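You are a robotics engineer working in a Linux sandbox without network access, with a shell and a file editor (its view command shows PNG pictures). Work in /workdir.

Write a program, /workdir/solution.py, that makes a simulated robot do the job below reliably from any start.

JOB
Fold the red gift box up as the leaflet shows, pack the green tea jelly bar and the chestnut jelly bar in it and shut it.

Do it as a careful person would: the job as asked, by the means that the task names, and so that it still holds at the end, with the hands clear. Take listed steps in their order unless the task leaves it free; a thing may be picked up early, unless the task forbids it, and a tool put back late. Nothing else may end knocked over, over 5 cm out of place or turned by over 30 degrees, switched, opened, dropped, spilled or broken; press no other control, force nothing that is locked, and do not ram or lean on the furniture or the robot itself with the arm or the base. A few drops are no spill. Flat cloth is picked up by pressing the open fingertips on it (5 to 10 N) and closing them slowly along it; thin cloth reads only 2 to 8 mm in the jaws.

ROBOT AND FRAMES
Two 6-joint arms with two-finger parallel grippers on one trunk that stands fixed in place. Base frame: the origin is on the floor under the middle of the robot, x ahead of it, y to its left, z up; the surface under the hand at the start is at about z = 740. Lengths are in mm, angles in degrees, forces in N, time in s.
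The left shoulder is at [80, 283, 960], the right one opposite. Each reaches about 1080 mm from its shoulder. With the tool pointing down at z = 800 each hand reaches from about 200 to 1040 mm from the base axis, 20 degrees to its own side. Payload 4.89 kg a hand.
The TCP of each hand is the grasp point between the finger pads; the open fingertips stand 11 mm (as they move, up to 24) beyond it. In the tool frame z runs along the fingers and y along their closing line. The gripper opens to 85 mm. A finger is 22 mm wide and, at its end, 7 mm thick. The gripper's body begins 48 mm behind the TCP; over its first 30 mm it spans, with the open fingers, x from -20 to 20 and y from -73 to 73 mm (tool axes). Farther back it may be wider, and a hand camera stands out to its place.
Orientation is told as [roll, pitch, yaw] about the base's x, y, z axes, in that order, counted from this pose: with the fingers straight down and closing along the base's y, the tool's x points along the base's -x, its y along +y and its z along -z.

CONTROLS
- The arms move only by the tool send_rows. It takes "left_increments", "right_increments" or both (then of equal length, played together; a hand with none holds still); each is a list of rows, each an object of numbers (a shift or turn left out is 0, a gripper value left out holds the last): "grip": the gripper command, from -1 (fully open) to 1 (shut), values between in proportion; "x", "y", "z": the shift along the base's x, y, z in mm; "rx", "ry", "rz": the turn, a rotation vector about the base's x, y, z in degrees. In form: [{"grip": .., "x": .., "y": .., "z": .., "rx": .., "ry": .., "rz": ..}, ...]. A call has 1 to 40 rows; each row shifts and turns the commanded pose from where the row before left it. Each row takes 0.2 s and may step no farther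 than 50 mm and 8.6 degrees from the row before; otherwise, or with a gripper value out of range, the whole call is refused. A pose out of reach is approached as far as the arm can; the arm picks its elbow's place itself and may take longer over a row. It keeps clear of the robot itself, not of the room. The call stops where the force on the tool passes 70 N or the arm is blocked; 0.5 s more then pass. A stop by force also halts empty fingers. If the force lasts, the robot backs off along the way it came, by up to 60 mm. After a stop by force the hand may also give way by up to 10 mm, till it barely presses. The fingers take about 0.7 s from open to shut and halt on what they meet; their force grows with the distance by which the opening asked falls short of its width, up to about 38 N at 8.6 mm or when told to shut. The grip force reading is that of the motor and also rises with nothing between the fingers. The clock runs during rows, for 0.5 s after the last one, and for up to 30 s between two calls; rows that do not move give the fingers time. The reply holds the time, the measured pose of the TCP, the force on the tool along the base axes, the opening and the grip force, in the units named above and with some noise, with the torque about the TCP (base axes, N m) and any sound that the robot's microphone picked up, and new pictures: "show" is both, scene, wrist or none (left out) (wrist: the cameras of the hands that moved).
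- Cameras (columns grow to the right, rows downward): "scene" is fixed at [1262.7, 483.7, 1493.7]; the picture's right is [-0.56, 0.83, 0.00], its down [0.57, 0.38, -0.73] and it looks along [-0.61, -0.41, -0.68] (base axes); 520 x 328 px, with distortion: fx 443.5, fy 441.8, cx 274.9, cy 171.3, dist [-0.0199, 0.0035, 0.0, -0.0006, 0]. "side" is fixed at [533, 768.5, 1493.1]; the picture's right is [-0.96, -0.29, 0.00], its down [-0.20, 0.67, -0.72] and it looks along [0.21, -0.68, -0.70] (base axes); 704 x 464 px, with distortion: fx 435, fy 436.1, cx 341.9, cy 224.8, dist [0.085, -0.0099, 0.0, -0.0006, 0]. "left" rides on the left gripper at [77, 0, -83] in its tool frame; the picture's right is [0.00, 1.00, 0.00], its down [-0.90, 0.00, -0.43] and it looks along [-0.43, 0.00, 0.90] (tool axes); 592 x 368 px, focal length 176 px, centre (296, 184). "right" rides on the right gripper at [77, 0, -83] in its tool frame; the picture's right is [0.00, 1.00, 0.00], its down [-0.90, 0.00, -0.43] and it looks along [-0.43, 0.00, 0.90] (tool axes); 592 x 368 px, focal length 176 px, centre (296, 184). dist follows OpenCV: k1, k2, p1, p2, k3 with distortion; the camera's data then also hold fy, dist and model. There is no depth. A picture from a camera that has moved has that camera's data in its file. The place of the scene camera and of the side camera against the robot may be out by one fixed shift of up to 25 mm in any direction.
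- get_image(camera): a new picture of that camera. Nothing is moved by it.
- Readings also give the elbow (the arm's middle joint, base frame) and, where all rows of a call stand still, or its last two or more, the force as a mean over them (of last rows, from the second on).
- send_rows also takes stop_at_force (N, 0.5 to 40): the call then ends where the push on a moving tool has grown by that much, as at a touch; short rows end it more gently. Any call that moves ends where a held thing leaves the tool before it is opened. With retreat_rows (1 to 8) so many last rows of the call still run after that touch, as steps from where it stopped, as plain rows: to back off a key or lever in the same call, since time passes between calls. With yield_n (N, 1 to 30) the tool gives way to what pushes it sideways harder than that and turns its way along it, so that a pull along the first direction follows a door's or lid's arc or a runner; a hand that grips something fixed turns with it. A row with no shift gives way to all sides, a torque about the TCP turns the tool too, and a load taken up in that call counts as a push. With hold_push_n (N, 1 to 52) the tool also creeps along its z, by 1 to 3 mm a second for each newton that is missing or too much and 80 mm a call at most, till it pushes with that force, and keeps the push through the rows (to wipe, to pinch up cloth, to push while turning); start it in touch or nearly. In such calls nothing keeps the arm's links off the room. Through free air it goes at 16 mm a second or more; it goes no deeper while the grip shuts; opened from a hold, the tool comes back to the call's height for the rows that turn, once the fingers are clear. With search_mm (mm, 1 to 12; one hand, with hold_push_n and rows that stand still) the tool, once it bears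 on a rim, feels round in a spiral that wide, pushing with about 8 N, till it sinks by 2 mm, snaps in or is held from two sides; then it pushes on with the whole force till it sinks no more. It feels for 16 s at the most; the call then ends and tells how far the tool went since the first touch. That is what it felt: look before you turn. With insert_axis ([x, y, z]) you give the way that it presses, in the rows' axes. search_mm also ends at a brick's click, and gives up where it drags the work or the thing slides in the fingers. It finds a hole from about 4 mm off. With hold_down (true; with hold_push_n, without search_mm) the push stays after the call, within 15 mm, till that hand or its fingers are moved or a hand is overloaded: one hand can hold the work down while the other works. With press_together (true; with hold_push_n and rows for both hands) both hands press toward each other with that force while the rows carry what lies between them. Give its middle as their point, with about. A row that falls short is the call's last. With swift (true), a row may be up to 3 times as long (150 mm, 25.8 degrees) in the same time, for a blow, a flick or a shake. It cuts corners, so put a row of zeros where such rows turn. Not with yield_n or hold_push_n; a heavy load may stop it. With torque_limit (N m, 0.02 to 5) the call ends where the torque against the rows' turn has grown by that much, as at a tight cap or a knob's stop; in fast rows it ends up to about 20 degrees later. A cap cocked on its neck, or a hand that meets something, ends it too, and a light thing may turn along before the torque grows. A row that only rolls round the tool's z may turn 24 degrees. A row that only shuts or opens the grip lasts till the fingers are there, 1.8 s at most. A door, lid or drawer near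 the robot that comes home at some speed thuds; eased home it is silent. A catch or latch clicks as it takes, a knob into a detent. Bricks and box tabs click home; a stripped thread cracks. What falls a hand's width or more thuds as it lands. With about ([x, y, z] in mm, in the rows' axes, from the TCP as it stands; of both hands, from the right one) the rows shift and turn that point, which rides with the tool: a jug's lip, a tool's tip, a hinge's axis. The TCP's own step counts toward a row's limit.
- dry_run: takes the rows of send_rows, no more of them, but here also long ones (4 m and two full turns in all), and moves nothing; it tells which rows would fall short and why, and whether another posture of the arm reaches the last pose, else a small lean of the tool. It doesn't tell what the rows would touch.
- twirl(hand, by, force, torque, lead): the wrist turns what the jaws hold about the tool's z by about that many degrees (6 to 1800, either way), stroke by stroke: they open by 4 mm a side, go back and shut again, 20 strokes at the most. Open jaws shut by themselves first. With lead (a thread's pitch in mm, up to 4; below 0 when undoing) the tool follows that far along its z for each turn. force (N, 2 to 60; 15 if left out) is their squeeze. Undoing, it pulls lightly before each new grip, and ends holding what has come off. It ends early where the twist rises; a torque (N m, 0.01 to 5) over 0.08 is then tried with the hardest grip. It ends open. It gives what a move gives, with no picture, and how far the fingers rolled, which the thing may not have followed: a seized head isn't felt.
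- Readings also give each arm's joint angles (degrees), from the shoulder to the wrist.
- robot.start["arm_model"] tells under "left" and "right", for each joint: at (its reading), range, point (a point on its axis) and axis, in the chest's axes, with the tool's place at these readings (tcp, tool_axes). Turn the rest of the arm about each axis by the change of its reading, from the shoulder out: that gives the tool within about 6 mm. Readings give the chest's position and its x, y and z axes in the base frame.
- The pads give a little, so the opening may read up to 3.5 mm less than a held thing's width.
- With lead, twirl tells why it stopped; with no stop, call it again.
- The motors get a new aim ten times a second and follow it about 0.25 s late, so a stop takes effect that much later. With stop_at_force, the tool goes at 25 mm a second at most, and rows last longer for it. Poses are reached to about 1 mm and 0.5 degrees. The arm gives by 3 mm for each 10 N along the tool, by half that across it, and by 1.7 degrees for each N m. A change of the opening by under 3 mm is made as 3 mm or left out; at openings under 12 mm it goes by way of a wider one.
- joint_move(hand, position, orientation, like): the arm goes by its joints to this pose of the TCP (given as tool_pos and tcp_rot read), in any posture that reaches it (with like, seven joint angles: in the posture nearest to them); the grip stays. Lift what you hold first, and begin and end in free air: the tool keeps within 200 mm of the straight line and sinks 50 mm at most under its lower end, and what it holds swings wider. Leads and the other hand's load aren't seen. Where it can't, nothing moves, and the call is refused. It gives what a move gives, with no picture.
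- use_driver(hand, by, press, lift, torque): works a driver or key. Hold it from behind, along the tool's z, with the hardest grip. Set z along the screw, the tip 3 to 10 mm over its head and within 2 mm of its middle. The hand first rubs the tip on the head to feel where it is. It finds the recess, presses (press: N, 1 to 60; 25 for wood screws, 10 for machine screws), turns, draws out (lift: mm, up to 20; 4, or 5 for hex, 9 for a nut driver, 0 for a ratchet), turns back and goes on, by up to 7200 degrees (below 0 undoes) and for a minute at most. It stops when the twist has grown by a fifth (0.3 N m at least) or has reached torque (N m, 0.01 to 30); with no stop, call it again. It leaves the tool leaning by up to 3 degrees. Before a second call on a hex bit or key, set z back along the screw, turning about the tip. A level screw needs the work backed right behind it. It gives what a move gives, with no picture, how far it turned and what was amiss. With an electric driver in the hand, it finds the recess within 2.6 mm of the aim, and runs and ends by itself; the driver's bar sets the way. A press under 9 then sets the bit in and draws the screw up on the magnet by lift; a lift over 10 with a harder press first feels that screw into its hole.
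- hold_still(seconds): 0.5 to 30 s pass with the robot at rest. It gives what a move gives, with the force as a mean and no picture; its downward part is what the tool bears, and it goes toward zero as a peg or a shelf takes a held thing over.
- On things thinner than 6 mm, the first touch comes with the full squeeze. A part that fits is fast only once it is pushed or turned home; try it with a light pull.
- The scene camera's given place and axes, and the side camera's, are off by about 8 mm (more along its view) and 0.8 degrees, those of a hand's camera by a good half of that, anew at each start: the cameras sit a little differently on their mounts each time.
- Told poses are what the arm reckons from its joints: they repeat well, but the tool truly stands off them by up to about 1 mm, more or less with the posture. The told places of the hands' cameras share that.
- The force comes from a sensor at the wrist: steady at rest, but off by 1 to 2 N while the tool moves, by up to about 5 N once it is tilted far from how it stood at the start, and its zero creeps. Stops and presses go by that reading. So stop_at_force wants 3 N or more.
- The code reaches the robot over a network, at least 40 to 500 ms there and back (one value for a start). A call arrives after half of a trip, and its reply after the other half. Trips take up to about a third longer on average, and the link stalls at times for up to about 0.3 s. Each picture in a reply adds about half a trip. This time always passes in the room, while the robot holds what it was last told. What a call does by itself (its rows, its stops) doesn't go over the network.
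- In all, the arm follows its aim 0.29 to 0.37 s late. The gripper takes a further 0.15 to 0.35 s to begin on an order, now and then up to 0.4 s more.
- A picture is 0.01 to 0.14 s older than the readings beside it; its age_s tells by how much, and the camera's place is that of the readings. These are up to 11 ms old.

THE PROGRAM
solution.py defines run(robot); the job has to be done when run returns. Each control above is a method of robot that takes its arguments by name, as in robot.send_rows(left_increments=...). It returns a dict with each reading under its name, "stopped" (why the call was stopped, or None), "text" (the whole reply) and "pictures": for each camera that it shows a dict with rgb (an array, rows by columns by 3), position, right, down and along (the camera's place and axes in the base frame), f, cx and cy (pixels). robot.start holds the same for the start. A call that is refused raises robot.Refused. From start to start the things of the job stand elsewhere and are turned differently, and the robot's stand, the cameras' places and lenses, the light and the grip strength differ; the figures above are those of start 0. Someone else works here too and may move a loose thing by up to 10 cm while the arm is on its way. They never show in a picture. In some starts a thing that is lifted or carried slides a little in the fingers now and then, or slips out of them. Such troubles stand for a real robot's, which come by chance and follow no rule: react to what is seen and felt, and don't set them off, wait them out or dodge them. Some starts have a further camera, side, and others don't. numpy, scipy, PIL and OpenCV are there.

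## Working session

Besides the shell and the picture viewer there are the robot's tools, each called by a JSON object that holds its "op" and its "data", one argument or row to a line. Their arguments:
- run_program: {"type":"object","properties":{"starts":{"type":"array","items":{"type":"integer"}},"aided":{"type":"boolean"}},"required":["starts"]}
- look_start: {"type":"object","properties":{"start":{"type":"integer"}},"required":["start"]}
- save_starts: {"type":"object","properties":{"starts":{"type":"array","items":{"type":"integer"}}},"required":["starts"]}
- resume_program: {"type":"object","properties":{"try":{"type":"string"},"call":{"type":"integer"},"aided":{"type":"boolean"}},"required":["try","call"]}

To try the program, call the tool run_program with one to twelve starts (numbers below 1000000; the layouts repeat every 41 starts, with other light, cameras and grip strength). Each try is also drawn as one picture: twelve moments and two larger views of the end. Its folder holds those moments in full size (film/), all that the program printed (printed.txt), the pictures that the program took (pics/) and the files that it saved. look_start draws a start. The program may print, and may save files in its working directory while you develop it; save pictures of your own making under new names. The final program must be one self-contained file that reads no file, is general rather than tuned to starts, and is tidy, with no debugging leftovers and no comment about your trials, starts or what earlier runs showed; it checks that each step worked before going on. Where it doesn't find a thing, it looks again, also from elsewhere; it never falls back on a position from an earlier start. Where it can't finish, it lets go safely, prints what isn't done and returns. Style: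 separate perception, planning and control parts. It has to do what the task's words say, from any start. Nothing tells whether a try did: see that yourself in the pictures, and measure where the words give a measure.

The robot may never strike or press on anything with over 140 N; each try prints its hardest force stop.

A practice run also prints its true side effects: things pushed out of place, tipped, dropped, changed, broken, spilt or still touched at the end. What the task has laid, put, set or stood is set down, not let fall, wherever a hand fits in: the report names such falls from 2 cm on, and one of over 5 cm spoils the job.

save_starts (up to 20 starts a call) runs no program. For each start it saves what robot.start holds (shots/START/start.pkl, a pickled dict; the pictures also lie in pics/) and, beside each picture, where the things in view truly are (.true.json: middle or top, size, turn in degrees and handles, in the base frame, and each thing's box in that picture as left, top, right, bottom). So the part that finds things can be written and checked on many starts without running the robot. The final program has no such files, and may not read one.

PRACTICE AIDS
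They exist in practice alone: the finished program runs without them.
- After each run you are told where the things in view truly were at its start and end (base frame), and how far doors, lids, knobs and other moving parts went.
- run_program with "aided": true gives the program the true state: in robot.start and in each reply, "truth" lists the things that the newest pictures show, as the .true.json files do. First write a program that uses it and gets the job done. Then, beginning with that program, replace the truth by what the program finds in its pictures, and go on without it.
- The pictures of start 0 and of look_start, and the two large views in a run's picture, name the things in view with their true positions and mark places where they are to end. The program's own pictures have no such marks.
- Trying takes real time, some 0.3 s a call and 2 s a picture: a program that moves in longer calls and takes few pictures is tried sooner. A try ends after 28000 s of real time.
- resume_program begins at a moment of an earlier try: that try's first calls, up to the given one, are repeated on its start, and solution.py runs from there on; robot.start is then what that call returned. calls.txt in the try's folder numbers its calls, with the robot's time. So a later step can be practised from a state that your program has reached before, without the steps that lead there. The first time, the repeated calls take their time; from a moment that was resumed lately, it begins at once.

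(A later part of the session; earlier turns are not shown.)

```bash
cd /workdir; sed -n 1,300p src/60_job.py
```

```text
# ======================================================================================
# The job: each step is done, looked at, and done again if it did not work.
# ======================================================================================

TRIES = 3


class Job:
    def __init__(self, robot):
        self.hands, self.eyes = Hands(robot), Eyes(ROUGH_TABLE_HEIGHT)
        self.table = self.places = self.box = None
        self.folds, self.bars, self.askew = {}, {}, set()

    def steps(self):
        return [
            ("find the box and the bars", self.survey),
            ("lay the blank square to the robot", self.lay_out),
            ("fold the left side up", lambda: self.fold_side(-1)),
            ("fold the right side up", lambda: self.fold_side(1)),
            ("fold the left ears in", lambda: self.fold_ears(-1)),
            ("fold the right ears in", lambda: self.fold_ears(1)),
            ("fold the front wall over and lock its tabs", self.fold_front),
            ("crease the left wing", lambda: self.fold_wing(-1)),
            ("crease the right wing", lambda: self.fold_wing(1)),
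            ("crease the flap", self.fold_flap),
            ("fold the back wall up", self.fold_back),
            ("pack the " + BARS[-1][0], lambda: self.pack(-1)),
            ("pack the " + BARS[1][0], lambda: self.pack(-1, 1)),
            ("shut the lid", self.shut),
        ]

    # ---- looking

    def view_from(self, poses):
        paths = {HAND[side]: [pose] for side, pose in poses.items()}
        self.hands.move_both(paths, settle=True, exact=False)
        return self.hands.pictures(paths)

    def overview(self, x=None, y=220):
        x = self.table.near + 270 if x is None else x
        return self.view_from({side: overview_pose(side, x, self.eyes.height, y) for side in HAND})

    def other_views(self):
        """Pictures of the whole table, from one place after another."""
        for ahead, y in ((270, 220), (170, 330), (380, 300)):
            yield self.overview(self.table.near + ahead, y)

    def find_anywhere(self, views, folds):
        middle = (700, 0) if self.table is None else (self.table.near + 280, 0)
        yaws = SQUARE + np.arange(-60, 61, 4) if folds else np.arange(-180, 180, 4)
        return self.eyes.search(views, box_parts(folds), "red", middle, 360, yaws)

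    def look(self, sides=HAND, hoped=None, feared=None):
        """Finds the box anew; given the folds' angles that may have come about, it also sees what they are."""
        guesses = [{**self.folds, **angles} for angles in (hoped, feared) if angles] + [dict(self.folds)]

        def best(views, anywhere):
            fits = []
            for folds in guesses:
                start = self.find_anywhere(views, folds) if anywhere else self.box
                found = start and self.eyes.box(views, start, folds, list(hoped or ()))
                if found:
                    fits.append((self.eyes.agreement + 0.02 * (folds is guesses[0]), found, folds))
            return max(fits, key=lambda fit: fit[0], default=None)

        middle = self.box.to_base((0, 20 if self.folds.get("back wall") else 55, 0))
        middle[0] = min(middle[0], self.places.tray.origin[0] + 100)
        fit = best(self.view_from({side: look_pose(side, middle) for side in sides}), False)
        if fit is None and len(sides) == 2:
            fit = next(filter(None, (best(views, True) for views in self.other_views())), None)
        if fit is None:
            raise Failed("the box is not to be seen as it should be")
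        _, self.box, self.folds = fit

    def find_bar(self, side, views=None):
        """Finds a bar anywhere on the table; one whose shape does not fit from anywhere lies askew."""
        def seen_in(views, rough=False):
            return self.eyes.bar(views, BARS[side][1], (self.table.near + 320, -side * 200), 400,
                                 lambda points: self.table.room(points) > 10, rough)

        self.askew.discard(side)
        bar = views and seen_in(views) or next(filter(None, map(seen_in, self.other_views())), None)
        if bar is None:
            self.askew.add(side)
            bar = seen_in(self.overview(), rough=True)
        if bar is None:
            raise Failed(f"the {BARS[side][0]} is not to be seen")
        self.bars[side] = bar

    def survey(self):
        """Maps the table, feels its height, and learns from the flat blank how the cameras sit."""
        hands, eyes = self.hands, self.eyes
        hands.move_both({hand: [(vec(*here[:2], eyes.height + 390), axes)] for hand, (here, axes) in hands.aim.items()})
        for stations in (((470, 220), (700, 220)), ((420, 330), (600, 150), (780, 300)), ((520, 160), (660, 360))):
            far = [view for x, y in stations for view in self.overview(x, y)]
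            blank = self.find_anywhere(far, {})
            blank = blank and eyes.calibrate(far, blank)
            if not blank:
                continue
            self.table = eyes.table(far, blank)
            middle = blank.to_base((0, 55, 0))
            middle[:2] = min(middle[0], self.table.near + 300), np.clip(middle[1], -80, 80)
            near = self.view_from({side: look_pose(side, middle) for side in HAND})
            blank = eyes.calibrate(far + near, blank)
            if blank and self.feel_table(blank):
                self.box = eyes.calibrate(far + near, blank, felt=True)
                if self.box:
                    self.table = eyes.table(far, self.box)
                    self.places = Places(self.table, eyes.height)
                    return
        raise Failed("the flat box is not to be seen")

    def feel_table(self, blank):
        """Touches the blank's floor; tells whether it was at about the height seen."""
        hands, eyes = self.hands, self.eyes
        spot = blank.origin
        side = -1 if spot[1] > 0 else 1
        above = [Frame(spot, SQUARE).pose((0, 0, z), outward(side), TIP, 0) for z in (120, 40)]
        hands.move_both({HAND[side]: above, HAND[-side]: [overview_pose(-side, 550, eyes.height, 420)]}, settle=True)
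        hands.shift(HAND[side], -26 * UP, step=5.0, stop_at_force=4)
        met = hands.touch(HAND[side], -30 * UP)
        felt = hands.point(HAND[side], TIP)[2] - CARD
        hands.move(HAND[side], above[:1], settle=True)
        if met and abs(felt - eyes.height) < 14:
            eyes.height = felt
            return True
        return False

    # ---- trying again

    def back_off(self):
        """Sets down a bar that is held, loosens the jaws and takes both hands up."""
        hands, paths = self.hands, {}
        for hand in HAND.values():
            hands.aim[hand] = hands.pose(hand)
            if self.holds_bar(hand):
                hands.shift(hand, -90 * UP, step=5, stop_at_force=4, exact=False)
            here, axes = hands.aim[hand]
            gap = hands.gap(hand) + (12 if hands.reply[hand + "_grip_force"] > 5 else 0)
            paths[hand] = [(here, axes, gap)] * 4 + [(vec(*here[:2], max(here[2], self.eyes.height + 190)), axes)]
        hands.move_both(paths, step=25, settle=True, exact=False)

    def until(self, done, action, check, tries=TRIES):
        for _ in range(tries):
            if done():
                return
            try:
                action()
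            except Failed as trouble:
                print("Backing off:", trouble)
                self.back_off()
            check()
        if not done():
            raise Failed("it did not work in several tries")

    def fold(self, action, wanted, along=None, sprung=None, clicks=0):
        """Does a fold till it shows and that many tabs were heard to click in.

        wanted holds (least, expected, most) for each angle, along the angles that change with them,
        and sprung the angles to which the card goes back if it does not catch.
        """
        def done():
            return (all(least <= self.folds.get(name, 0) <= most for name, (least, _, most) in wanted.items())
                    and self.hands.clicks >= heard + clicks)

        heard = self.hands.clicks
        hoped = {**{name: angles[1] for name, angles in wanted.items()}, **(along or {})}
        self.until(done, action, lambda: self.look(hoped=hoped, feared=sprung))

    # ---- laying the blank out

    def lay_out(self):
        def in_the_way():
            frames = sweep(self.box, self.places.tray, self.table)
            return [side for side, bar in self.bars.items()
                    if leeway(bar.to_base(bar_parts()[0]), frames, self.places).min() < 12]

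        def done():
            end = sweep(self.box, self.places.tray, self.table)[-1]
            return (abs(wrap(self.box.yaw - SQUARE)) < 4.5 and np.linalg.norm(self.box.origin - end.origin) < 25
                    and not in_the_way())

        def action():
            frames, blocking = sweep(self.box, self.places.tray, self.table), in_the_way()
            for side in blocking:
                self.park(side, parking_place(side, self.bars[side], frames, self.places, self.table))
            if not blocking:
                self.slide_blank(frames)

        def check():
            for views in self.other_views():
                found = self.find_anywhere(views, {})
                found = found and self.eyes.box(views, found, {})
                if found:
                    self.box = found
                    for side in BARS:
                        self.find_bar(side, views)
                    return
            raise Failed("the flat box is not to be seen")

        check()
        self.until(done, action, check, tries=12)

    def slide_blank(self, frames):
        """Presses both hands' fingertips on the blank, which then slides over the mat with them."""
        hands, paths = self.hands, sweep_paths(frames)
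        hands.move_both({hand: raised(path[:1], 170) for hand, path in paths.items()}, settle=True, exact=False)
        found = self.eyes.box(hands.pictures(paths), self.box, {})
        if found is None or np.linalg.norm(found.origin - self.box.origin) > 10:
            raise Failed("the blank is not where it was")
        hands.move_both({hand: raised(path[:1], 12) for hand, path in paths.items()})
        heights = dict.fromkeys(paths, -1.0)
        for _ in range(2):
            hands.move_both({hand: raised(path[:1], heights[hand]) for hand, path in paths.items()}, step=4, rest=2)
            for hand in paths:
                heights[hand] += GIVE * (hands.force(hand)[2] - 13)
        if min(hands.force(hand)[2] for hand in paths) < 6:
            raise Failed("the fingers met no card")
        hands.move_both({hand: raised(path, heights[hand]) for hand, path in paths.items()}, step=30)
        hands.move_both({hand: raised(path[-1:], 120) for hand, path in paths.items()})

    # ---- bars

    def easier_place(self, side):
        return easier_place(side, self.bars[side], self.box, bool(self.folds), side in self.askew)

    def within_grasp(self, side):
        """Tells whether a bar can be gripped; if not, draws it to an easier place with the fingertips on its top."""
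        hands, hand, start, goal = self.hands, HAND[side], self.bars[side].origin, self.easier_place(side)
        if goal is None:
            return True
        fence = fence_path(self.box, -side) if self.folds and in_box(self.bars[side], self.box) else None
        if fence:
            hands.move(HAND[-side], fence, step=25, rest=1)
        hands.move(hand, [reaching_pose(side, start + 190 * UP)], settle=True, exact=False)
        hands.move(hand, [reaching_pose(side, start + 70 * UP)], settle=True)
        if hands.touch(hand, -52 * UP):
            hands.push(hand, -UP, 6, rest=4)
            here, axes = hands.aim[hand]
            hands.push(hand, -UP, 6, [(here + 1.1 * (goal - start), axes)], step=6)
        hands.shift(hand, 110 * UP, settle=True, exact=False)
        if fence:
            hands.move(HAND[-side], fence[::-1])
        return False

    def pick(self, side):
        """Grips a bar across its width, after a look from right above it; gives its frame as gripped."""
        hands, hand, (name, colour) = self.hands, HAND[side], BARS[side]
        bar, height = as_gripped(side, self.bars[side]), 70
        gap = 60 if self.folds and in_box(bar, self.box) else 72
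        hands.move(hand, [bar_pose(bar, 170, 85)], exact=False)
        for _ in range(2 * TRIES):
            if self.easier_place(side) is not None:
                raise Failed(f"the fingers cannot get at the {name}")
            seen = self.eyes.bar(self.view_from({side: bar_pose(bar, height, gap)}), colour, bar.origin, 130)
            if seen is None:
                raise Failed(f"the {name} is not where it was")
            before, bar, self.bars[side] = bar, as_gripped(side, seen), seen
            moved = np.linalg.norm(bar.origin - before.origin) > 12
            if height < 70 and not moved:
                break
            height = 70 if moved else 26
            if moved:
                hands.move(hand, [bar_pose(before, height, gap)])
        hands.move(hand, [bar_pose(bar, 26, gap)], rest=1)
        if hands.move(hand, [bar_pose(bar, 0)], step=5, stop_at_force=8):
            raise Failed(f"the fingers came down on something at the {name}")
        hands.move(hand, [bar_pose(bar, 0, 48)], rest=5)
        self.check_grip(hand)
        return bar

    def holds_bar(self, hand):
        return 48.5 < self.hands.gap(hand) < 57 and self.hands.reply[hand + "_grip_force"] > 5

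    def check_grip(self, hand):
        if not self.holds_bar(hand):
            raise Failed("the bar is not in the jaws")

    def carry(self, hand, path, place):
        """Carries the bar to above a place and sets it down; if it cannot, brings it back out over the wall."""
        hands, low, height = self.hands, bar_pose(place, 18)[0][2], np.inf
        try:
            hands.move(hand, path, step=30, rest=1, restarts=0)
            self.check_grip(hand)
            while height > low and hands.move(hand, [bar_pose(place, 10)], step=5, stop_at_force=5, restarts=0):
                self.check_grip(hand)
                before, height = height, hands.aim[hand][0][2]
                if height > before - 3:     # a single stop may be just the jolt of the bar sliding in the jaws
                    raise Failed("the bar came down on something")
        except Failed:
            here, axes = hands.aim[hand]
            if self.holds_bar(hand) and here[2] > low:
                over_wall = raised([(vec(*here[:2], path[-1][0][2]), axes), path[-2]], 30)
                hands.move(hand, over_wall + path[-3:-2], step=30, restarts=0)
            raise
        self.set_down(hand, bar_pose(place, 0))

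    def set_down(self, hand, pose):
```

```bash
cd /workdir; sed -n 300,465p src/60_job.py; echo ......; sed -n 530,580p src/60_job.py; cat src/70_run.py
```

```text
    def set_down(self, hand, pose):
        hands = self.hands
        hands.move(hand, [(pose[0] - 5 * UP, pose[1])], step=2, stop_at_force=3, restarts=0)
        hands.move(hand, [(*hands.aim[hand], 58)], rest=3)
        hands.shift(hand, 110 * UP, step=25, exact=False)

    def park(self, side, place):
        if self.within_grasp(side):
            bar = self.pick(side)
            self.carry(HAND[side], [bar_pose(bar, 12), bar_pose(place, 12)], place)

    def packed(self, side):
        """Tells whether a bar lies flat on the box's floor, clear of the flap and the wings."""
        corners = self.box.from_base(self.bars[side].to_base(bar_parts()[0]))
        return (side not in self.askew and (side * corners[:, 0]).min() > 0
                and np.all(np.abs(corners[:, :2] - (0, 2)) < (80, 57)))

    def look_inside(self, sides):
        self.look()
        slot = bar_slot(self.box, sides[-1])
        self.hands.move(HAND[sides[-1]], [bar_pose(slot, 190, 85)])
        views = self.view_from({sides[-1]: bar_pose(slot, 130, 85)})
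        for side in sides:
            self.find_bar(side, views)

    def pack(self, *sides):
        """Packs the last of these bars and sees to it that all of them lie in the box."""
        fallen = set()

        def amiss():
            return [side for side in sides if side in fallen or not self.packed(side)]

        def action():
            side = amiss()[0]
            self.look()
            if self.within_grasp(side):
                bar = self.pick(side)
                fallen.add(side)            # unless it is set down
                self.carry(HAND[side], carry_path(bar, self.box, side), bar_slot(self.box, side))
                fallen.discard(side)

        try:
            self.until(lambda: not amiss(), action, lambda: self.look_inside(sides), tries=9)
        except Failed:
            if not all(map(self.packed, sides)):
                raise

    # ---- folding

    def hold(self, side, spot, place, lean=(0.36, 0)):
        """One hand presses the box down at a spot and slides it to its place; the other takes a last look."""
        hands, hand = self.hands, HAND[side]
        axes, spot = tool_axes(side * RIGHT, vec(side * lean[0], lean[1], 1)), vec(*spot, 0)
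        hands.move(hand, [self.box.pose(spot + z * UP, axes, TIP, 0) for z in (140, 75)], rest=1)
        self.look([-side])
        hands.move(hand, [self.box.pose(spot + z * UP, axes, TIP) for z in (75, 13)])
        if not hands.touch(hand, -16 * UP, 4):
            raise Failed("the fingers met no card")
        way = self.slide(hand, place)
        hands.press(hand, 24)
        self.look([-side])
        if np.linalg.norm((self.box.from_base(hands.point(hand, TIP)) - spot)[:2]) > 12 + 0.5 * way:
            raise Failed("the box is not held where it should be")

    def slide(self, hand, place):
        """Slides the box to a place with the fingertips that touch it; tells how far that is."""
        hands, way = self.hands, (place.origin - self.box.origin) * (1, 1, 0)
        length = np.linalg.norm(way)
        if length > 6:
            hands.push(hand, -UP, 14, rest=4)
            here, axes = hands.aim[hand]
            there = here + 1.25 * way       # the fingertips slip a little
            hands.move(hand, [(there + 1.5 * way / length, axes)] * 2 + [(there, axes)], step=15)
            self.box = Frame(self.box.origin + way, self.box.yaw)
        return length

    def let_go(self, side):
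        self.hands.shift(HAND[side], 125 * UP)

    def flick(self, hand, panel, top=40):
        """Feels for the table and the panel's edge, then lifts the edge."""
        hands = self.hands

        def fingertip():
            return self.box.from_base(hands.point(hand, panel.lead)) - panel.edge

        def resistance():
            return (hands.force(hand) - free) @ self.box.axes @ panel.out

        hands.move(hand, [panel.at(5, panel.clear), panel.at(5, 7)], settle=True)
        free = hands.force(hand)
        on_table = hands.move(hand, [panel.at(5, -4)], step=2, stop_at_force=3)
        panel.edge[2] += fingertip()[2]     # lower than the card, where that stands out over the table's edge
        sink = 1.5 if on_table else 0
        for _ in range(2 * TRIES):
            for reach in (4, 7, 10):
                hands.move(hand, [panel.at(5, -sink)] * (reach == 4) + [panel.at(-reach, -sink)], step=4, rest=1)
                if resistance() > 7:
                    break
            else:
                raise Failed("the fingers met no edge")
            panel.edge += (fingertip() @ panel.out + 0.6) * panel.out
            hands.move(hand, panel.flick(top))
            lifted = resistance() > 1.5
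            hands.move(hand, [panel.at(8, panel.depth * sin(top)), panel.at(8, 6)], settle=True)
            if lifted:
                return
        raise Failed("the edge did not come up")

    def raise_panel(self, side, name, panel, peak):
        if self.folds.get(name, 0) < 10:
            self.flick(HAND[side], panel)
        else:
            self.hands.move(HAND[side], [panel.at(8, panel.clear), panel.at(8, 6)], settle=True)
        self.hands.move(HAND[side], panel.fold(peak))
        self.let_go(-side)

    def fold_side(self, side):
        name = HAND[side] + " side"

        def action():
            self.hold(-side, (-side * 25, 0), self.places.tray)
            self.raise_panel(side, name, Panel(self.box, (side * 143, 0), side * RIGHT, 52), 180)
        self.fold(action, {name: (75, 86, 100)}, {f"{HAND[side]} {end} ear": -38 for end in ("front", "back")})

    def fold_ears(self, side):
        ears = {1: HAND[side] + " back ear", -1: HAND[side] + " front ear"}

        def action():
            self.hold(-side, (-side * 25, 0), self.box)
            for end, name in ears.items():
                if self.folds[name] < 80:
                    self.hands.move(HAND[side], ear_path(self.box, side, end, 86))
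            self.let_go(-side)
        self.fold(action, {name: (80, 92, 106) for name in ears.values()}, {HAND[side] + " side": 86})

    def fold_front(self):
        hands = self.hands

        def action():
            self.hold(-1, (0, 45), self.places.tray, lean=(0.3, 0.27))
            wall, top, inner = (self.folds.get(name, 0) for name in ("front wall", "wall top", "inner wall"))
            panel = Panel(self.box, (0, -172), -BACK, 53)
            hands.move("right", [self.box.pose((70, -160, 110), panel.axes, TIP)])
            if wall + top + inner < 10:
                self.flick("right", panel, top=50)
                self.box = Frame(self.box.to_base((0, panel.edge[1] + 172, 0)), self.box.yaw)
            box = self.box
            if wall + top + inner < 115:
                hands.move("right", [panel.at(8, 6)] + front_path(box))
                hands.move("right", straddle_path(box, [(-73, -28, 52)]), step=6)
            else:
                hands.move("right", creased_front_path(box, wall), step=25)
            hands.move("right", straddle_path(box, [(-65.5, -27, 45), (-65.5, -33, 31)]), step=6)
            here, axes = hands.aim["left"]
            hands.move("left", [(here + 95 * UP, axes), ridge_pose(box, 125, -100)], settle=True)
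            self.lock_tabs(box)
            hands.move("left", [ridge_pose(box, 75), ridge_pose(box, 140, -120)])
            hands.move("right", straddle_path(box, [(-75, -45, 16), (-75, -45, 16), (-75, -45, 120)]))

        self.fold(action, {"front wall": (84, 90, 96), "wall top": (60, 87, 115), "inner wall": (70, 92, 120)},
                  {f"{hand} side": 89 for hand in HAND.values()}, {"front wall": 51, "wall top": 38, "inner wall": 72},
                  clicks=2)
        self.folds.update({f"{hand} front ear": 90 for hand in HAND.values()})

    def lock_tabs(self, box):
......
    def tip_lid_over(self):
        """Stands the back wall up and tips the lid over; lets it back if a wing lands on a side that leans in."""
        hands, box = self.hands, self.box
        beside, over, slide_out = lid_paths(box, self.folds["back wall"], self.folds["lid"])
        hands.move_both({"right": beside, "left": [stop_pose(box, 25, 150), stop_pose(box, 15)]}, settle=True)
        hands.move("left", [stop_pose(box)], step=8)
        free = hands.force("right")
        hands.move("right", over, step=20, rest=1)
        went_in = np.linalg.norm(hands.force("right") - free) < 6.5
        hands.move("right", slide_out if went_in else (beside + over)[::-1], step=20)
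        hands.move("left", [stop_pose(box, 45, 35), stop_pose(box, 50, 160)])
        return went_in

    def tuck_flap_in(self):
        """The left hand bends the flap in behind the front wall while the right one presses the lid down."""
        hands, box = self.hands, self.box
        hands.move("left", [tuck_pose(box, 60, 50, off=45), tuck_pose(box, 60, 50, off=12)], settle=True)
        hands.move("left", [tuck_pose(box, 60, flap) for flap in range(50, 117, 11)])
        stages = [(62, 116, 30), (64, 116, 30), (67, 116, 30), (70, 116, 30), (73, 114, 24), (76, 108, 18)]
        hands.move_both({"right": [lid_pose(box, 90, stage[0]) for stage in stages],
                         "left": [tuck_pose(box, *stage) for stage in stages]})
        hands.move("left", [tuck_pose(box, 76, 108, 18, off=15), tuck_pose(box, 60, 50, off=50)])
        hands.move("right", [lid_pose(box, 90, lid) for lid in (80, 84, 88, 91)], step=3, rest=1, stop_at_force=8)
        hands.shift("right", 90 * UP, step=15)

    def shut(self):
        def action():
            lies_open = self.folds["back wall"] < 65
            sprang_back = lies_open and self.folds["lid"] > 8
            if sprang_back:
                self.look_inside((-1, 1))
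                self.pack(-1, 1)
            self.look()
            astray = (np.linalg.norm(self.box.origin - self.places.shut.origin) > 40
                      or abs(wrap(self.box.yaw - SQUARE)) > 15)
            if sprang_back or (lies_open and astray):
                self.square_up()
            if self.tip_lid_over():
                self.tuck_flap_in()

        self.fold(action, {"back wall": (84, 89, 95), "lid": (85, 91, 98), "flap": (75, 88, 105)},
                  sprung={"back wall": 48, "lid": 34, "flap": 48})
        self.overview()


def run(robot):
    job = Job(robot)
    steps = job.steps()
    for index, (what, step) in enumerate(steps):
        try:
            step()
        except (Failed, robot.Refused) as trouble:
            print(f"Could not {what}: {trouble}.")
            print("Not done:", "; ".join(name for name, _ in steps[index:]) + ".")
            try:
                job.back_off()
            except (Failed, robot.Refused) as trouble:
                print("The hands are not clear:", trouble)
            return
    print("The box is folded, both bars are in it and the lid is shut.")
```

```bash
cd /workdir; cat src/*.py > solution.py; awk 'length>120' solution.py | wc -l; grep -n -i -E "dbg|debug|open\(|imwrite|truth|pickle" solution.py; python -m pyflakes solution.py 2>&1 | head; python -c "import solution"; cp solution.py dev/solution_071.py; rm -rf dev/src_071; cp -r src dev/src_071
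```

```text
0
python3.13: No module named pyflakes
```

{"op": "run_program", "data": {
  "starts": [3000,3001,3002,3003,3004,3005,3006,3007,3008,3009]
}}

```text
start 3000: the program ran to its end; ended at 762 s after 385 calls; force stops 0; side effects: none; picture: runs/071_start3000/film.png
truly, at the start (base frame, mm): red gift box middle [699.0, -117.0, 741.0], turned -17.0 degrees; green tea jelly bar middle [806.0, 291.0, 751.0], turned -22.0 degrees; red gift box inside top [699.0, -116.0, 742.0], turned -17.0 degrees; chestnut jelly bar middle [863.0, -400.0, 751.0], turned 107.0 degrees; red gift box left lid wing middle [650.0, 88.0, 741.0], turned to 0.0 degrees (shut 90.0, open 0.0); red gift box lid flap middle [775.0, 132.0, 741.0], turned to -0.0 degrees (shut 90.0, open 0.0); red gift box lid middle [751.0, 53.0, 741.0], turned to 0.0 degrees (shut 90.0, open 0.0); red gift box left back ear middle [614.0, 3.0, 741.0], turned to 0.0 degrees (shut 90.0, open 0.0); red gift box back wall middle [725.0, -30.0, 741.0], turned to -0.0 degrees (shut 90.0, open 0.0); red gift box right lid wing middle [854.0, 25.0, 741.0], turned to 0.0 degrees (shut 90.0, open 0.0); red gift box left side middle [587.0, -83.0, 741.0], turned to -0.0 degrees (shut 90.0, open 0.0); red gift box right back ear middle [837.0, -65.0, 741.0], turned to 0.0 degrees (shut 90.0, open 0.0); red gift box right side middle [811.0, -151.0, 741.0], turned to -0.0 degrees (shut 90.0, open 0.0); red gift box left front ear middle [560.0, -170.0, 741.0], turned to -0.0 degrees (shut 90.0, open 0.0); red gift box front wall middle [672.0, -204.0, 741.0], turned to -0.0 degrees (shut 90.0, open 0.0); red gift box wall top middle [664.0, -231.0, 741.0], turned to -0.0 degrees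 (shut 90.0, open 0.0)
truly, at the end (base frame, mm): red gift box middle [563.0, -3.0, 741.0], turned -88.0 degrees; green tea jelly bar middle [563.0, 32.0, 753.0], turned 92.0 degrees; red gift box inside top [564.0, -3.0, 742.0], turned -88.0 degrees; chestnut jelly bar middle [566.0, -38.0, 753.0], turned 92.0 degrees; red gift box right lid wing middle [568.0, -91.0, 773.0], turned to 88.0 degrees (shut 90.0, open 0.0); red gift box right back ear middle [628.0, -64.0, 767.0], turned to 89.5 degrees (shut 90.0, open 0.0); red gift box left lid wing middle [563.0, 86.0, 773.0], turned to 88.0 degrees (shut 90.0, open 0.0); red gift box right side middle [566.0, -94.0, 767.0], turned to 89.3 degrees (shut 90.0, open 0.0); red gift box left back ear middle [623.0, 63.0, 767.0], turned to 89.5 degrees (shut 90.0, open 0.0); red gift box left side middle [560.0, 89.0, 767.0], turned to 89.3 degrees (shut 90.0, open 0.0); red gift box lid middle [569.0, -2.0, 792.0], turned to 92.9 degrees (shut 90.0, open 0.0); red gift box back wall middle [629.0, -1.0, 767.0], turned to 87.7 degrees (shut 90.0, open 0.0); red gift box right front ear middle [503.0, -67.0, 767.0], turned to 89.6 degrees (shut 90.0, open 0.0); red gift box left front ear middle [499.0, 57.0, 767.0], turned to 89.6 degrees (shut 90.0, open 0.0); red gift box wall top middle [500.0, -5.0, 793.0], turned to 90.8 degrees (shut 90.0, open 0.0)
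truly, parts that move: red gift box left lid wing turns from 90 (shut) to 0 (open) degrees: 0 at the start, 0 to 88 on the way, 88 at the end; red gift box lid flap turns from 90 (shut) to 0 (open) degrees: -0 at the start, -0 to 105.1 on the way, 87 at the end; red gift box lid turns from 90 (shut) to 0 (open) degrees: 0 at the start, -1.5 to 92.9 on the way, 92.9 at the end; red gift box left back ear turns from 90 (shut) to 0 (open) degrees: 0 at the start, -36.5 to 90.2 on the way, 89.5 at the end; red gift box back wall turns from 90 (shut) to 0 (open) degrees: -0 at the start, -0.2 to 90.5 on the way, 87.7 at the end; red gift box right lid wing turns from 90 (shut) to 0 (open) degrees: 0 at the start, 0 to 90.2 on the way, 88 at the end; red gift box left side turns from 90 (shut) to 0 (open) degrees: -0 at the start, -0 to 90.6 on the way, 89.3 at the end; red gift box right back ear turns from 90 (shut) to 0 (open) degrees: 0 at the start, -35 to 90.1 on the way, 89.5 at the end
The box is folded, both bars are in it and the lid is shut.

start 3001: the program ran to its end; ended at 573 s after 273 calls; force stops 0; side effects: none; picture: runs/071_start3001/film.png
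truly, at the start (base frame, mm): red gift box middle [569.0, -59.0, 741.0], turned -92.0 degrees; green tea jelly bar middle [668.0, 280.0, 751.0], turned -47.0 degrees; red gift box inside top [570.0, -59.0, 742.0], turned -92.0 degrees; chestnut jelly bar middle [671.0, -312.0, 751.0], turned 141.0 degrees; red gift box left back ear middle [662.0, 55.0, 741.0], turned to 0.0 degrees (shut 90.0, open 0.0); red gift box left lid wing middle [753.0, 42.0, 741.0], turned to 0.0 degrees (shut 90.0, open 0.0); red gift box right side middle [565.0, -176.0, 741.0], turned to -0.0 degrees (shut 90.0, open 0.0); red gift box left side middle [572.0, 58.0, 741.0], turned to -0.0 degrees (shut 90.0, open 0.0); red gift box right back ear middle [655.0, -179.0, 741.0], turned to 0.0 degrees (shut 90.0, open 0.0); red gift box right front ear middle [474.0, -173.0, 741.0], turned to -0.0 degrees (shut 90.0, open 0.0); red gift box left front ear middle [481.0, 60.0, 741.0], turned to -0.0 degrees (shut 90.0, open 0.0); red gift box back wall middle [659.0, -62.0, 741.0], turned to -0.0 degrees (shut 90.0, open 0.0); red gift box right lid wing middle [746.0, -172.0, 741.0], turned to 0.0 degrees (shut 90.0, open 0.0); red gift box lid middle [746.0, -65.0, 741.0], turned to 0.0 degrees (shut 90.0, open 0.0); red gift box lid flap middle [829.0, -67.0, 741.0], turned to -0.0 degrees (shut 90.0, open 0.0); red gift box front wall middle [478.0, -57.0, 741.0], turned to -0.0 degrees (shut 90.0, open 0.0)
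truly, at the end (base frame, mm): red gift box middle [563.0, -1.0, 741.0], turned -92.0 degrees; green tea jelly bar middle [568.0, 35.0, 753.0], turned -93.0 degrees; red gift box inside top [565.0, -1.0, 742.0], turned -92.0 degrees; chestnut jelly bar middle [566.0, -36.0, 753.0], turned 88.0 degrees; red gift box right lid wing middle [562.0, -89.0, 773.0], turned to 88.0 degrees (shut 90.0, open 0.0); red gift box left lid wing middle [569.0, 87.0, 773.0], turned to 88.0 degrees (shut 90.0, open 0.0); red gift box right side middle [560.0, -92.0, 767.0], turned to 89.3 degrees (shut 90.0, open 0.0); red gift box left side middle [567.0, 91.0, 767.0], turned to 89.3 degrees (shut 90.0, open 0.0); red gift box right back ear middle [623.0, -67.0, 767.0], turned to 89.6 degrees (shut 90.0, open 0.0); red gift box left back ear middle [628.0, 60.0, 767.0], turned to 89.6 degrees (shut 90.0, open 0.0); red gift box left front ear middle [504.0, 64.0, 767.0], turned to 89.6 degrees (shut 90.0, open 0.0); red gift box lid middle [569.0, -1.0, 792.0], turned to 92.7 degrees (shut 90.0, open 0.0); red gift box right front ear middle [499.0, -60.0, 767.0], turned to 89.6 degrees (shut 90.0, open 0.0); red gift box wall top middle [501.0, 2.0, 793.0], turned to 87.3 degrees (shut 90.0, open 0.0); red gift box lid flap middle [507.0, 2.0, 770.0], turned to 87.2 degrees (shut 90.0, open 0.0); red gift box back wall middle [629.0, -3.0, 767.0], turned to 87.7 degrees (shut 90.0, open 0.0)
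truly, parts that move: red gift box left back ear turns from 90 (shut) to 0 (open) degrees: 0 at the start, -34.2 to 90.1 on the way, 89.6 at the end; red gift box left lid wing turns from 90 (shut) to 0 (open) degrees: 0 at the start, 0 to 88 on the way, 88 at the end; red gift box right side turns from 90 (shut) to 0 (open) degrees: -0 at the start, -0 to 89.8 on the way, 89.3 at the end; red gift box left side turns from 90 (shut) to 0 (open) degrees: -0 at the start, -0 to 89.3 on the way, 89.3 at the end; red gift box right back ear turns from 90 (shut) to 0 (open) degrees: 0 at the start, -34 to 90.1 on the way, 89.6 at the end; red gift box right front ear turns from 90 (shut) to 0 (open) degrees: -0 at the start, -32.4 to 140.1 on the way, 89.6 at the end; red gift box left front ear turns from 90 (shut) to 0 (open) degrees: -0 at the start, -32.4 to 139.9 on the way, 89.6 at the end; red gift box back wall turns from 90 (shut) to 0 (open) degrees: -0 at the start, -0.2 to 90.5 on the way, 87.7 at the end
The box is folded, both bars are in it and the lid is shut.

start 3002: the program ran to its end; ended at 674 s after 344 calls; force stops 0; side effects: none; picture: runs/071_start3002/film.png
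truly, at the start (base frame, mm): red gift box middle [684.0, 161.0, 741.0], turned 135.0 degrees; green tea jelly bar middle [870.0, 488.0, 751.0], turned -130.0 degrees; red gift box inside top [683.0, 160.0, 742.0], turned 135.0 degrees; chestnut jelly bar middle [778.0, -169.0, 751.0], turned 121.0 degrees; red gift box lid flap middle [498.0, -22.0, 741.0], turned to -0.0 degrees (shut 90.0, open 0.0); red gift box left lid wing middle [630.0, -42.0, 741.0], turned to 0.0 degrees (shut 90.0, open 0.0); red gift box lid middle [557.0, 36.0, 741.0], turned to 0.0 degrees (shut 90.0, open 0.0); red gift box right front ear middle [667.0, 308.0, 741.0], turned to -0.0 degrees (shut 90.0, open 0.0); red gift box left back ear middle [702.0, 15.0, 741.0], turned to 0.0 degrees (shut 90.0, open 0.0); red gift box right side middle [602.0, 244.0, 741.0], turned to -0.0 degrees (shut 90.0, open 0.0); red gift box back wall middle [619.0, 97.0, 741.0], turned to -0.0 degrees (shut 90.0, open 0.0); red gift box right lid wing middle [480.0, 110.0, 741.0], turned to 0.0 degrees (shut 90.0, open 0.0); red gift box right back ear middle [538.0, 181.0, 741.0], turned to 0.0 degrees (shut 90.0, open 0.0); red gift box front wall middle [748.0, 225.0, 741.0], turned to -0.0 degrees (shut 90.0, open 0.0); red gift box wall top middle [769.0, 245.0, 741.0], turned to -0.0 degrees (shut 90.0, open 0.0); red gift box inner wall middle [788.0, 264.0, 741.0], turned to -0.0 degrees (shut 90.0, open 0.0)
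truly, at the end (base frame, mm): red gift box middle [564.0, -2.0, 741.0], turned -89.0 degrees; green tea jelly bar middle [567.0, 35.0, 753.0], turned -89.0 degrees; red gift box inside top [565.0, -2.0, 742.0], turned -89.0 degrees; chestnut jelly bar middle [564.0, -36.0, 753.0], turned 91.0 degrees; red gift box right lid wing middle [567.0, -90.0, 773.0], turned to 88.0 degrees (shut 90.0, open 0.0); red gift box left lid wing middle [565.0, 86.0, 773.0], turned to 88.0 degrees (shut 90.0, open 0.0); red gift box right back ear middle [627.0, -65.0, 767.0], turned to 89.9 degrees (shut 90.0, open 0.0); red gift box left back ear middle [626.0, 62.0, 767.0], turned to 89.5 degrees (shut 90.0, open 0.0); red gift box right side middle [565.0, -93.0, 767.0], turned to 89.3 degrees (shut 90.0, open 0.0); red gift box left side middle [563.0, 89.0, 767.0], turned to 89.3 degrees (shut 90.0, open 0.0); red gift box lid middle [569.0, -2.0, 792.0], turned to 92.4 degrees (shut 90.0, open 0.0); red gift box back wall middle [629.0, -1.0, 767.0], turned to 88.0 degrees (shut 90.0, open 0.0); red gift box right front ear middle [502.0, -65.0, 767.0], turned to 89.6 degrees (shut 90.0, open 0.0); red gift box left front ear middle [501.0, 59.0, 767.0], turned to 89.6 degrees (shut 90.0, open 0.0); red gift box wall top middle [501.0, -3.0, 793.0], turned to 87.4 degrees (shut 90.0, open 0.0)
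truly, parts that move: red gift box lid flap turns from 90 (shut) to 0 (open) degrees: -0 at the start, -0 to 110 on the way, 87.5 at the end; red gift box left lid wing turns from 90 (shut) to 0 (open) degrees: 0 at the start, 0 to 88 on the way, 88 at the end; red gift box lid turns from 90 (shut) to 0 (open) degrees: 0 at the start, -1.5 to 92.4 on the way, 92.4 at the end; red gift box right front ear turns from 90 (shut) to 0 (open) degrees: -0 at the start, -32.7 to 141.3 on the way, 89.6 at the end; red gift box left back ear turns from 90 (shut) to 0 (open) degrees: 0 at the start, -37.2 to 90.1 on the way, 89.5 at the end; red gift box right side turns from 90 (shut) to 0 (open) degrees: -0 at the start, -0 to 89.3 on the way, 89.3 at the end; red gift box back wall turns from 90 (shut) to 0 (open) degrees: -0 at the start, -0.6 to 90.5 on the way, 88 at the end; red gift box right lid wing turns from 90 (shut) to 0 (open) degrees: 0 at the start, 0 to 90.2 on the way, 88 at the end
Backing off: the arm met something: stopped in row 7 (right hand): the held thing left the tool; the commanded pose is now the measured one
The box is folded, both bars are in it and the lid is shut.

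start 3003: the program ran to its end; ended at 571 s after 289 calls; force stops 0; side effects: none; picture: runs/071_start3003/film.png
truly, at the start (base frame, mm): red gift box middle [641.0, 70.0, 741.0], turned -135.0 degrees; green tea jelly bar middle [693.0, 382.0, 751.0], turned -134.0 degrees; red gift box inside top [642.0, 69.0, 742.0], turned -135.0 degrees; chestnut jelly bar middle [732.0, -303.0, 751.0], turned 154.0 degrees; red gift box left front ear middle [658.0, 217.0, 741.0], turned to -0.0 degrees (shut 90.0, open 0.0); red gift box right lid wing middle [693.0, -134.0, 741.0], turned to 0.0 degrees (shut 90.0, open 0.0); red gift box inner wall middle [537.0, 174.0, 741.0], turned to -0.0 degrees (shut 90.0, open 0.0); red gift box wall top middle [556.0, 154.0, 741.0], turned to -0.0 degrees (shut 90.0, open 0.0); red gift box right back ear middle [622.0, -76.0, 741.0], turned to 0.0 degrees (shut 90.0, open 0.0); red gift box front wall middle [577.0, 134.0, 741.0], turned to -0.0 degrees (shut 90.0, open 0.0); red gift box left side middle [723.0, 153.0, 741.0], turned to -0.0 degrees (shut 90.0, open 0.0); red gift box right side middle [558.0, -13.0, 741.0], turned to -0.0 degrees (shut 90.0, open 0.0); red gift box lid middle [766.0, -56.0, 741.0], turned to 0.0 degrees (shut 90.0, open 0.0); red gift box back wall middle [705.0, 6.0, 741.0], turned to -0.0 degrees (shut 90.0, open 0.0); red gift box lid flap middle [825.0, -114.0, 741.0], turned to -0.0 degrees (shut 90.0, open 0.0); red gift box right front ear middle [493.0, 52.0, 741.0], turned to -0.0 degrees (shut 90.0, open 0.0)
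truly, at the end (base frame, mm): red gift box middle [564.0, -1.0, 741.0], turned -94.0 degrees; green tea jelly bar middle [568.0, 35.0, 753.0], turned -94.0 degrees; red gift box inside top [565.0, -1.0, 742.0], turned -94.0 degrees; chestnut jelly bar middle [563.0, -36.0, 753.0], turned 86.0 degrees; red gift box left lid wing middle [572.0, 87.0, 773.0], turned to 88.0 degrees (shut 90.0, open 0.0); red gift box right back ear middle [622.0, -69.0, 767.0], turned to 89.6 degrees (shut 90.0, open 0.0); red gift box right lid wing middle [561.0, -89.0, 773.0], turned to 88.0 degrees (shut 90.0, open 0.0); red gift box left side middle [570.0, 90.0, 767.0], turned to 89.3 degrees (shut 90.0, open 0.0); red gift box left back ear middle [630.0, 58.0, 767.0], turned to 89.6 degrees (shut 90.0, open 0.0); red gift box right side middle [558.0, -92.0, 767.0], turned to 89.3 degrees (shut 90.0, open 0.0); red gift box lid middle [569.0, -2.0, 793.0], turned to 92.5 degrees (shut 90.0, open 0.0); red gift box back wall middle [629.0, -5.0, 767.0], turned to 87.7 degrees (shut 90.0, open 0.0); red gift box left front ear middle [506.0, 65.0, 767.0], turned to 89.6 degrees (shut 90.0, open 0.0); red gift box right front ear middle [498.0, -59.0, 767.0], turned to 89.6 degrees (shut 90.0, open 0.0); red gift box wall top middle [501.0, 3.0, 793.0], turned to 86.3 degrees (shut 90.0, open 0.0)
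truly, parts that move: red gift box left front ear turns from 90 (shut) to 0 (open) degrees: -0 at the start, -32.3 to 139 on the way, 89.6 at the end; red gift box right lid wing turns from 90 (shut) to 0 (open) degrees: 0 at the start, 0 to 90 on the way, 88 at the end; red gift box inner wall turns from 90 (shut) to 0 (open) degrees: -0 at the start, -0 to 122.3 on the way, 92.9 at the end; red gift box wall top turns from 90 (shut) to 0 (open) degrees: -0 at the start, -0 to 87.7 on the way, 86.3 at the end; red gift box right back ear turns from 90 (shut) to 0 (open) degrees: 0 at the start, -34.4 to 90.1 on the way, 89.6 at the end; red gift box front wall turns from 90 (shut) to 0 (open) degrees: -0 at the start, -0 to 90.5 on the way, 89.5 at the end; red gift box left side turns from 90 (shut) to 0 (open) degrees: -0 at the start, -0 to 89.3 on the way, 89.3 at the end; red gift box right side turns from 90 (shut) to 0 (open) degrees: -0 at the start, -0 to 89.6 on the way, 89.3 at the end
The box is folded, both bars are in it and the lid is shut.

start 3004: the program ran to its end; ended at 644 s after 291 calls; force stops 0; side effects: none; picture: runs/071_start3004/film.png
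truly, at the start (base frame, mm): red gift box middle [633.0, -106.0, 741.0], turned -63.0 degrees; green tea jelly bar middle [752.0, 193.0, 751.0], turned -34.0 degrees; red gift box inside top [634.0, -105.0, 742.0], turned -63.0 degrees; chestnut jelly bar middle [831.0, -411.0, 751.0], turned -174.0 degrees; red gift box right front ear middle [604.0, -251.0, 741.0], turned to -0.0 degrees (shut 90.0, open 0.0); red gift box right side middle [686.0, -210.0, 741.0], turned to -0.0 degrees (shut 90.0, open 0.0); red gift box left lid wing middle [747.0, 72.0, 741.0], turned to 0.0 degrees (shut 90.0, open 0.0); red gift box left back ear middle [661.0, 39.0, 741.0], turned to 0.0 degrees (shut 90.0, open 0.0); red gift box right back ear middle [766.0, -169.0, 741.0], turned to 0.0 degrees (shut 90.0, open 0.0); red gift box left side middle [580.0, -1.0, 741.0], turned to -0.0 degrees (shut 90.0, open 0.0); red gift box front wall middle [552.0, -147.0, 741.0], turned to -0.0 degrees (shut 90.0, open 0.0); red gift box wall top middle [527.0, -159.0, 741.0], turned to -0.0 degrees (shut 90.0, open 0.0); red gift box inner wall middle [502.0, -172.0, 741.0], turned to -0.0 degrees (shut 90.0, open 0.0); red gift box lid middle [792.0, -26.0, 741.0], turned to 0.0 degrees (shut 90.0, open 0.0); red gift box back wall middle [714.0, -65.0, 741.0], turned to -0.0 degrees (shut 90.0, open 0.0); red gift box lid flap middle [866.0, 12.0, 741.0], turned to -0.0 degrees (shut 90.0, open 0.0)
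truly, at the end (base frame, mm): red gift box middle [565.0, -62.0, 741.0], turned -95.0 degrees; green tea jelly bar middle [571.0, -27.0, 753.0], turned 85.0 degrees; red gift box inside top [566.0, -62.0, 742.0], turned -95.0 degrees; chestnut jelly bar middle [565.0, -97.0, 753.0], turned 85.0 degrees; red gift box right back ear middle [619.0, -131.0, 767.0], turned to 92.4 degrees (shut 90.0, open 0.0); red gift box right lid wing middle [558.0, -150.0, 773.0], turned to 88.0 degrees (shut 90.0, open 0.0); red gift box lid middle [569.0, -62.0, 792.0], turned to 91.9 degrees (shut 90.0, open 0.0); red gift box right side middle [556.0, -153.0, 767.0], turned to 89.3 degrees (shut 90.0, open 0.0); red gift box back wall middle [630.0, -68.0, 767.0], turned to 88.6 degrees (shut 90.0, open 0.0); red gift box wall top middle [502.0, -56.0, 793.0], turned to 87.0 degrees (shut 90.0, open 0.0); red gift box right front ear middle [497.0, -117.0, 767.0], turned to 89.6 degrees (shut 90.0, open 0.0); red gift box left lid wing middle [575.0, 26.0, 773.0], turned to 88.0 degrees (shut 90.0, open 0.0); red gift box left side middle [573.0, 29.0, 767.0], turned to 89.2 degrees (shut 90.0, open 0.0); red gift box left back ear middle [633.0, -4.0, 767.0], turned to 89.5 degrees (shut 90.0, open 0.0); red gift box lid flap middle [508.0, -56.0, 770.0], turned to 88.1 degrees (shut 90.0, open 0.0); red gift box inner wall middle [505.0, -56.0, 768.0], turned to 92.2 degrees (shut 90.0, open 0.0)
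truly, parts that move: red gift box right front ear turns from 90 (shut) to 0 (open) degrees: -0 at the start, -31.7 to 139.6 on the way, 89.6 at the end; red gift box right side turns from 90 (shut) to 0 (open) degrees: -0 at the start, -0 to 89.3 on the way, 89.3 at the end; red gift box left lid wing turns from 90 (shut) to 0 (open) degrees: 0 at the start, 0 to 88 on the way, 88 at the end; red gift box left back ear turns from 90 (shut) to 0 (open) degrees: 0 at the start, -33.7 to 90.5 on the way, 89.5 at the end; red gift box right back ear turns from 90 (shut) to 0 (open) degrees: 0 at the start, -31.9 to 171.1 on the way, 92.4 at the end; red gift box left side turns from 90 (shut) to 0 (open) degrees: -0 at the start, -0 to 89.2 on the way, 89.2 at the end; red gift box front wall turns from 90 (shut) to 0 (open) degrees: -0 at the start, -0.1 to 90.5 on the way, 89.5 at the end; red gift box wall top turns from 90 (shut) to 0 (open) degrees: -0 at the start, -0.1 to 88.7 on the way, 87 at the end
The box is folded, both bars are in it and the lid is shut.

start 3005: the program ran to its end; ended at 700 s after 360 calls; force stops 0; side effects: none; picture: runs/071_start3005/film.png
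truly, at the start (base frame, mm): red gift box middle [728.0, 47.0, 741.0], turned 116.0 degrees; green tea jelly bar middle [823.0, 298.0, 751.0], turned -172.0 degrees; red gift box inside top [727.0, 47.0, 742.0], turned 116.0 degrees; chestnut jelly bar middle [952.0, -231.0, 751.0], turned 1.0 degrees; red gift box right back ear middle [597.0, 114.0, 741.0], turned to 0.0 degrees (shut 90.0, open 0.0); red gift box right lid wing middle [519.0, 66.0, 741.0], turned to 0.0 degrees (shut 90.0, open 0.0); red gift box right side middle [678.0, 153.0, 741.0], turned to -0.0 degrees (shut 90.0, open 0.0); red gift box back wall middle [646.0, 8.0, 741.0], turned to -0.0 degrees (shut 90.0, open 0.0); red gift box right front ear middle [760.0, 192.0, 741.0], turned to -0.0 degrees (shut 90.0, open 0.0); red gift box lid middle [568.0, -29.0, 741.0], turned to 0.0 degrees (shut 90.0, open 0.0); red gift box lid flap middle [493.0, -65.0, 741.0], turned to -0.0 degrees (shut 90.0, open 0.0)
truly, at the end (base frame, mm): red gift box middle [564.0, -2.0, 741.0], turned -93.0 degrees; green tea jelly bar middle [567.0, 33.0, 753.0], turned -93.0 degrees; red gift box inside top [565.0, -2.0, 742.0], turned -93.0 degrees; chestnut jelly bar middle [561.0, -36.0, 753.0], turned -93.0 degrees; red gift box right back ear middle [623.0, -68.0, 767.0], turned to 89.6 degrees (shut 90.0, open 0.0); red gift box left back ear middle [629.0, 59.0, 767.0], turned to 89.6 degrees (shut 90.0, open 0.0); red gift box left lid wing middle [571.0, 86.0, 773.0], turned to 88.0 degrees (shut 90.0, open 0.0); red gift box right lid wing middle [561.0, -90.0, 773.0], turned to 88.0 degrees (shut 90.0, open 0.0); red gift box left side middle [569.0, 90.0, 767.0], turned to 89.3 degrees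 (shut 90.0, open 0.0); red gift box right side middle [559.0, -93.0, 767.0], turned to 89.3 degrees (shut 90.0, open 0.0); red gift box lid middle [569.0, -2.0, 792.0], turned to 92.6 degrees (shut 90.0, open 0.0); red gift box back wall middle [629.0, -5.0, 767.0], turned to 87.7 degrees (shut 90.0, open 0.0)
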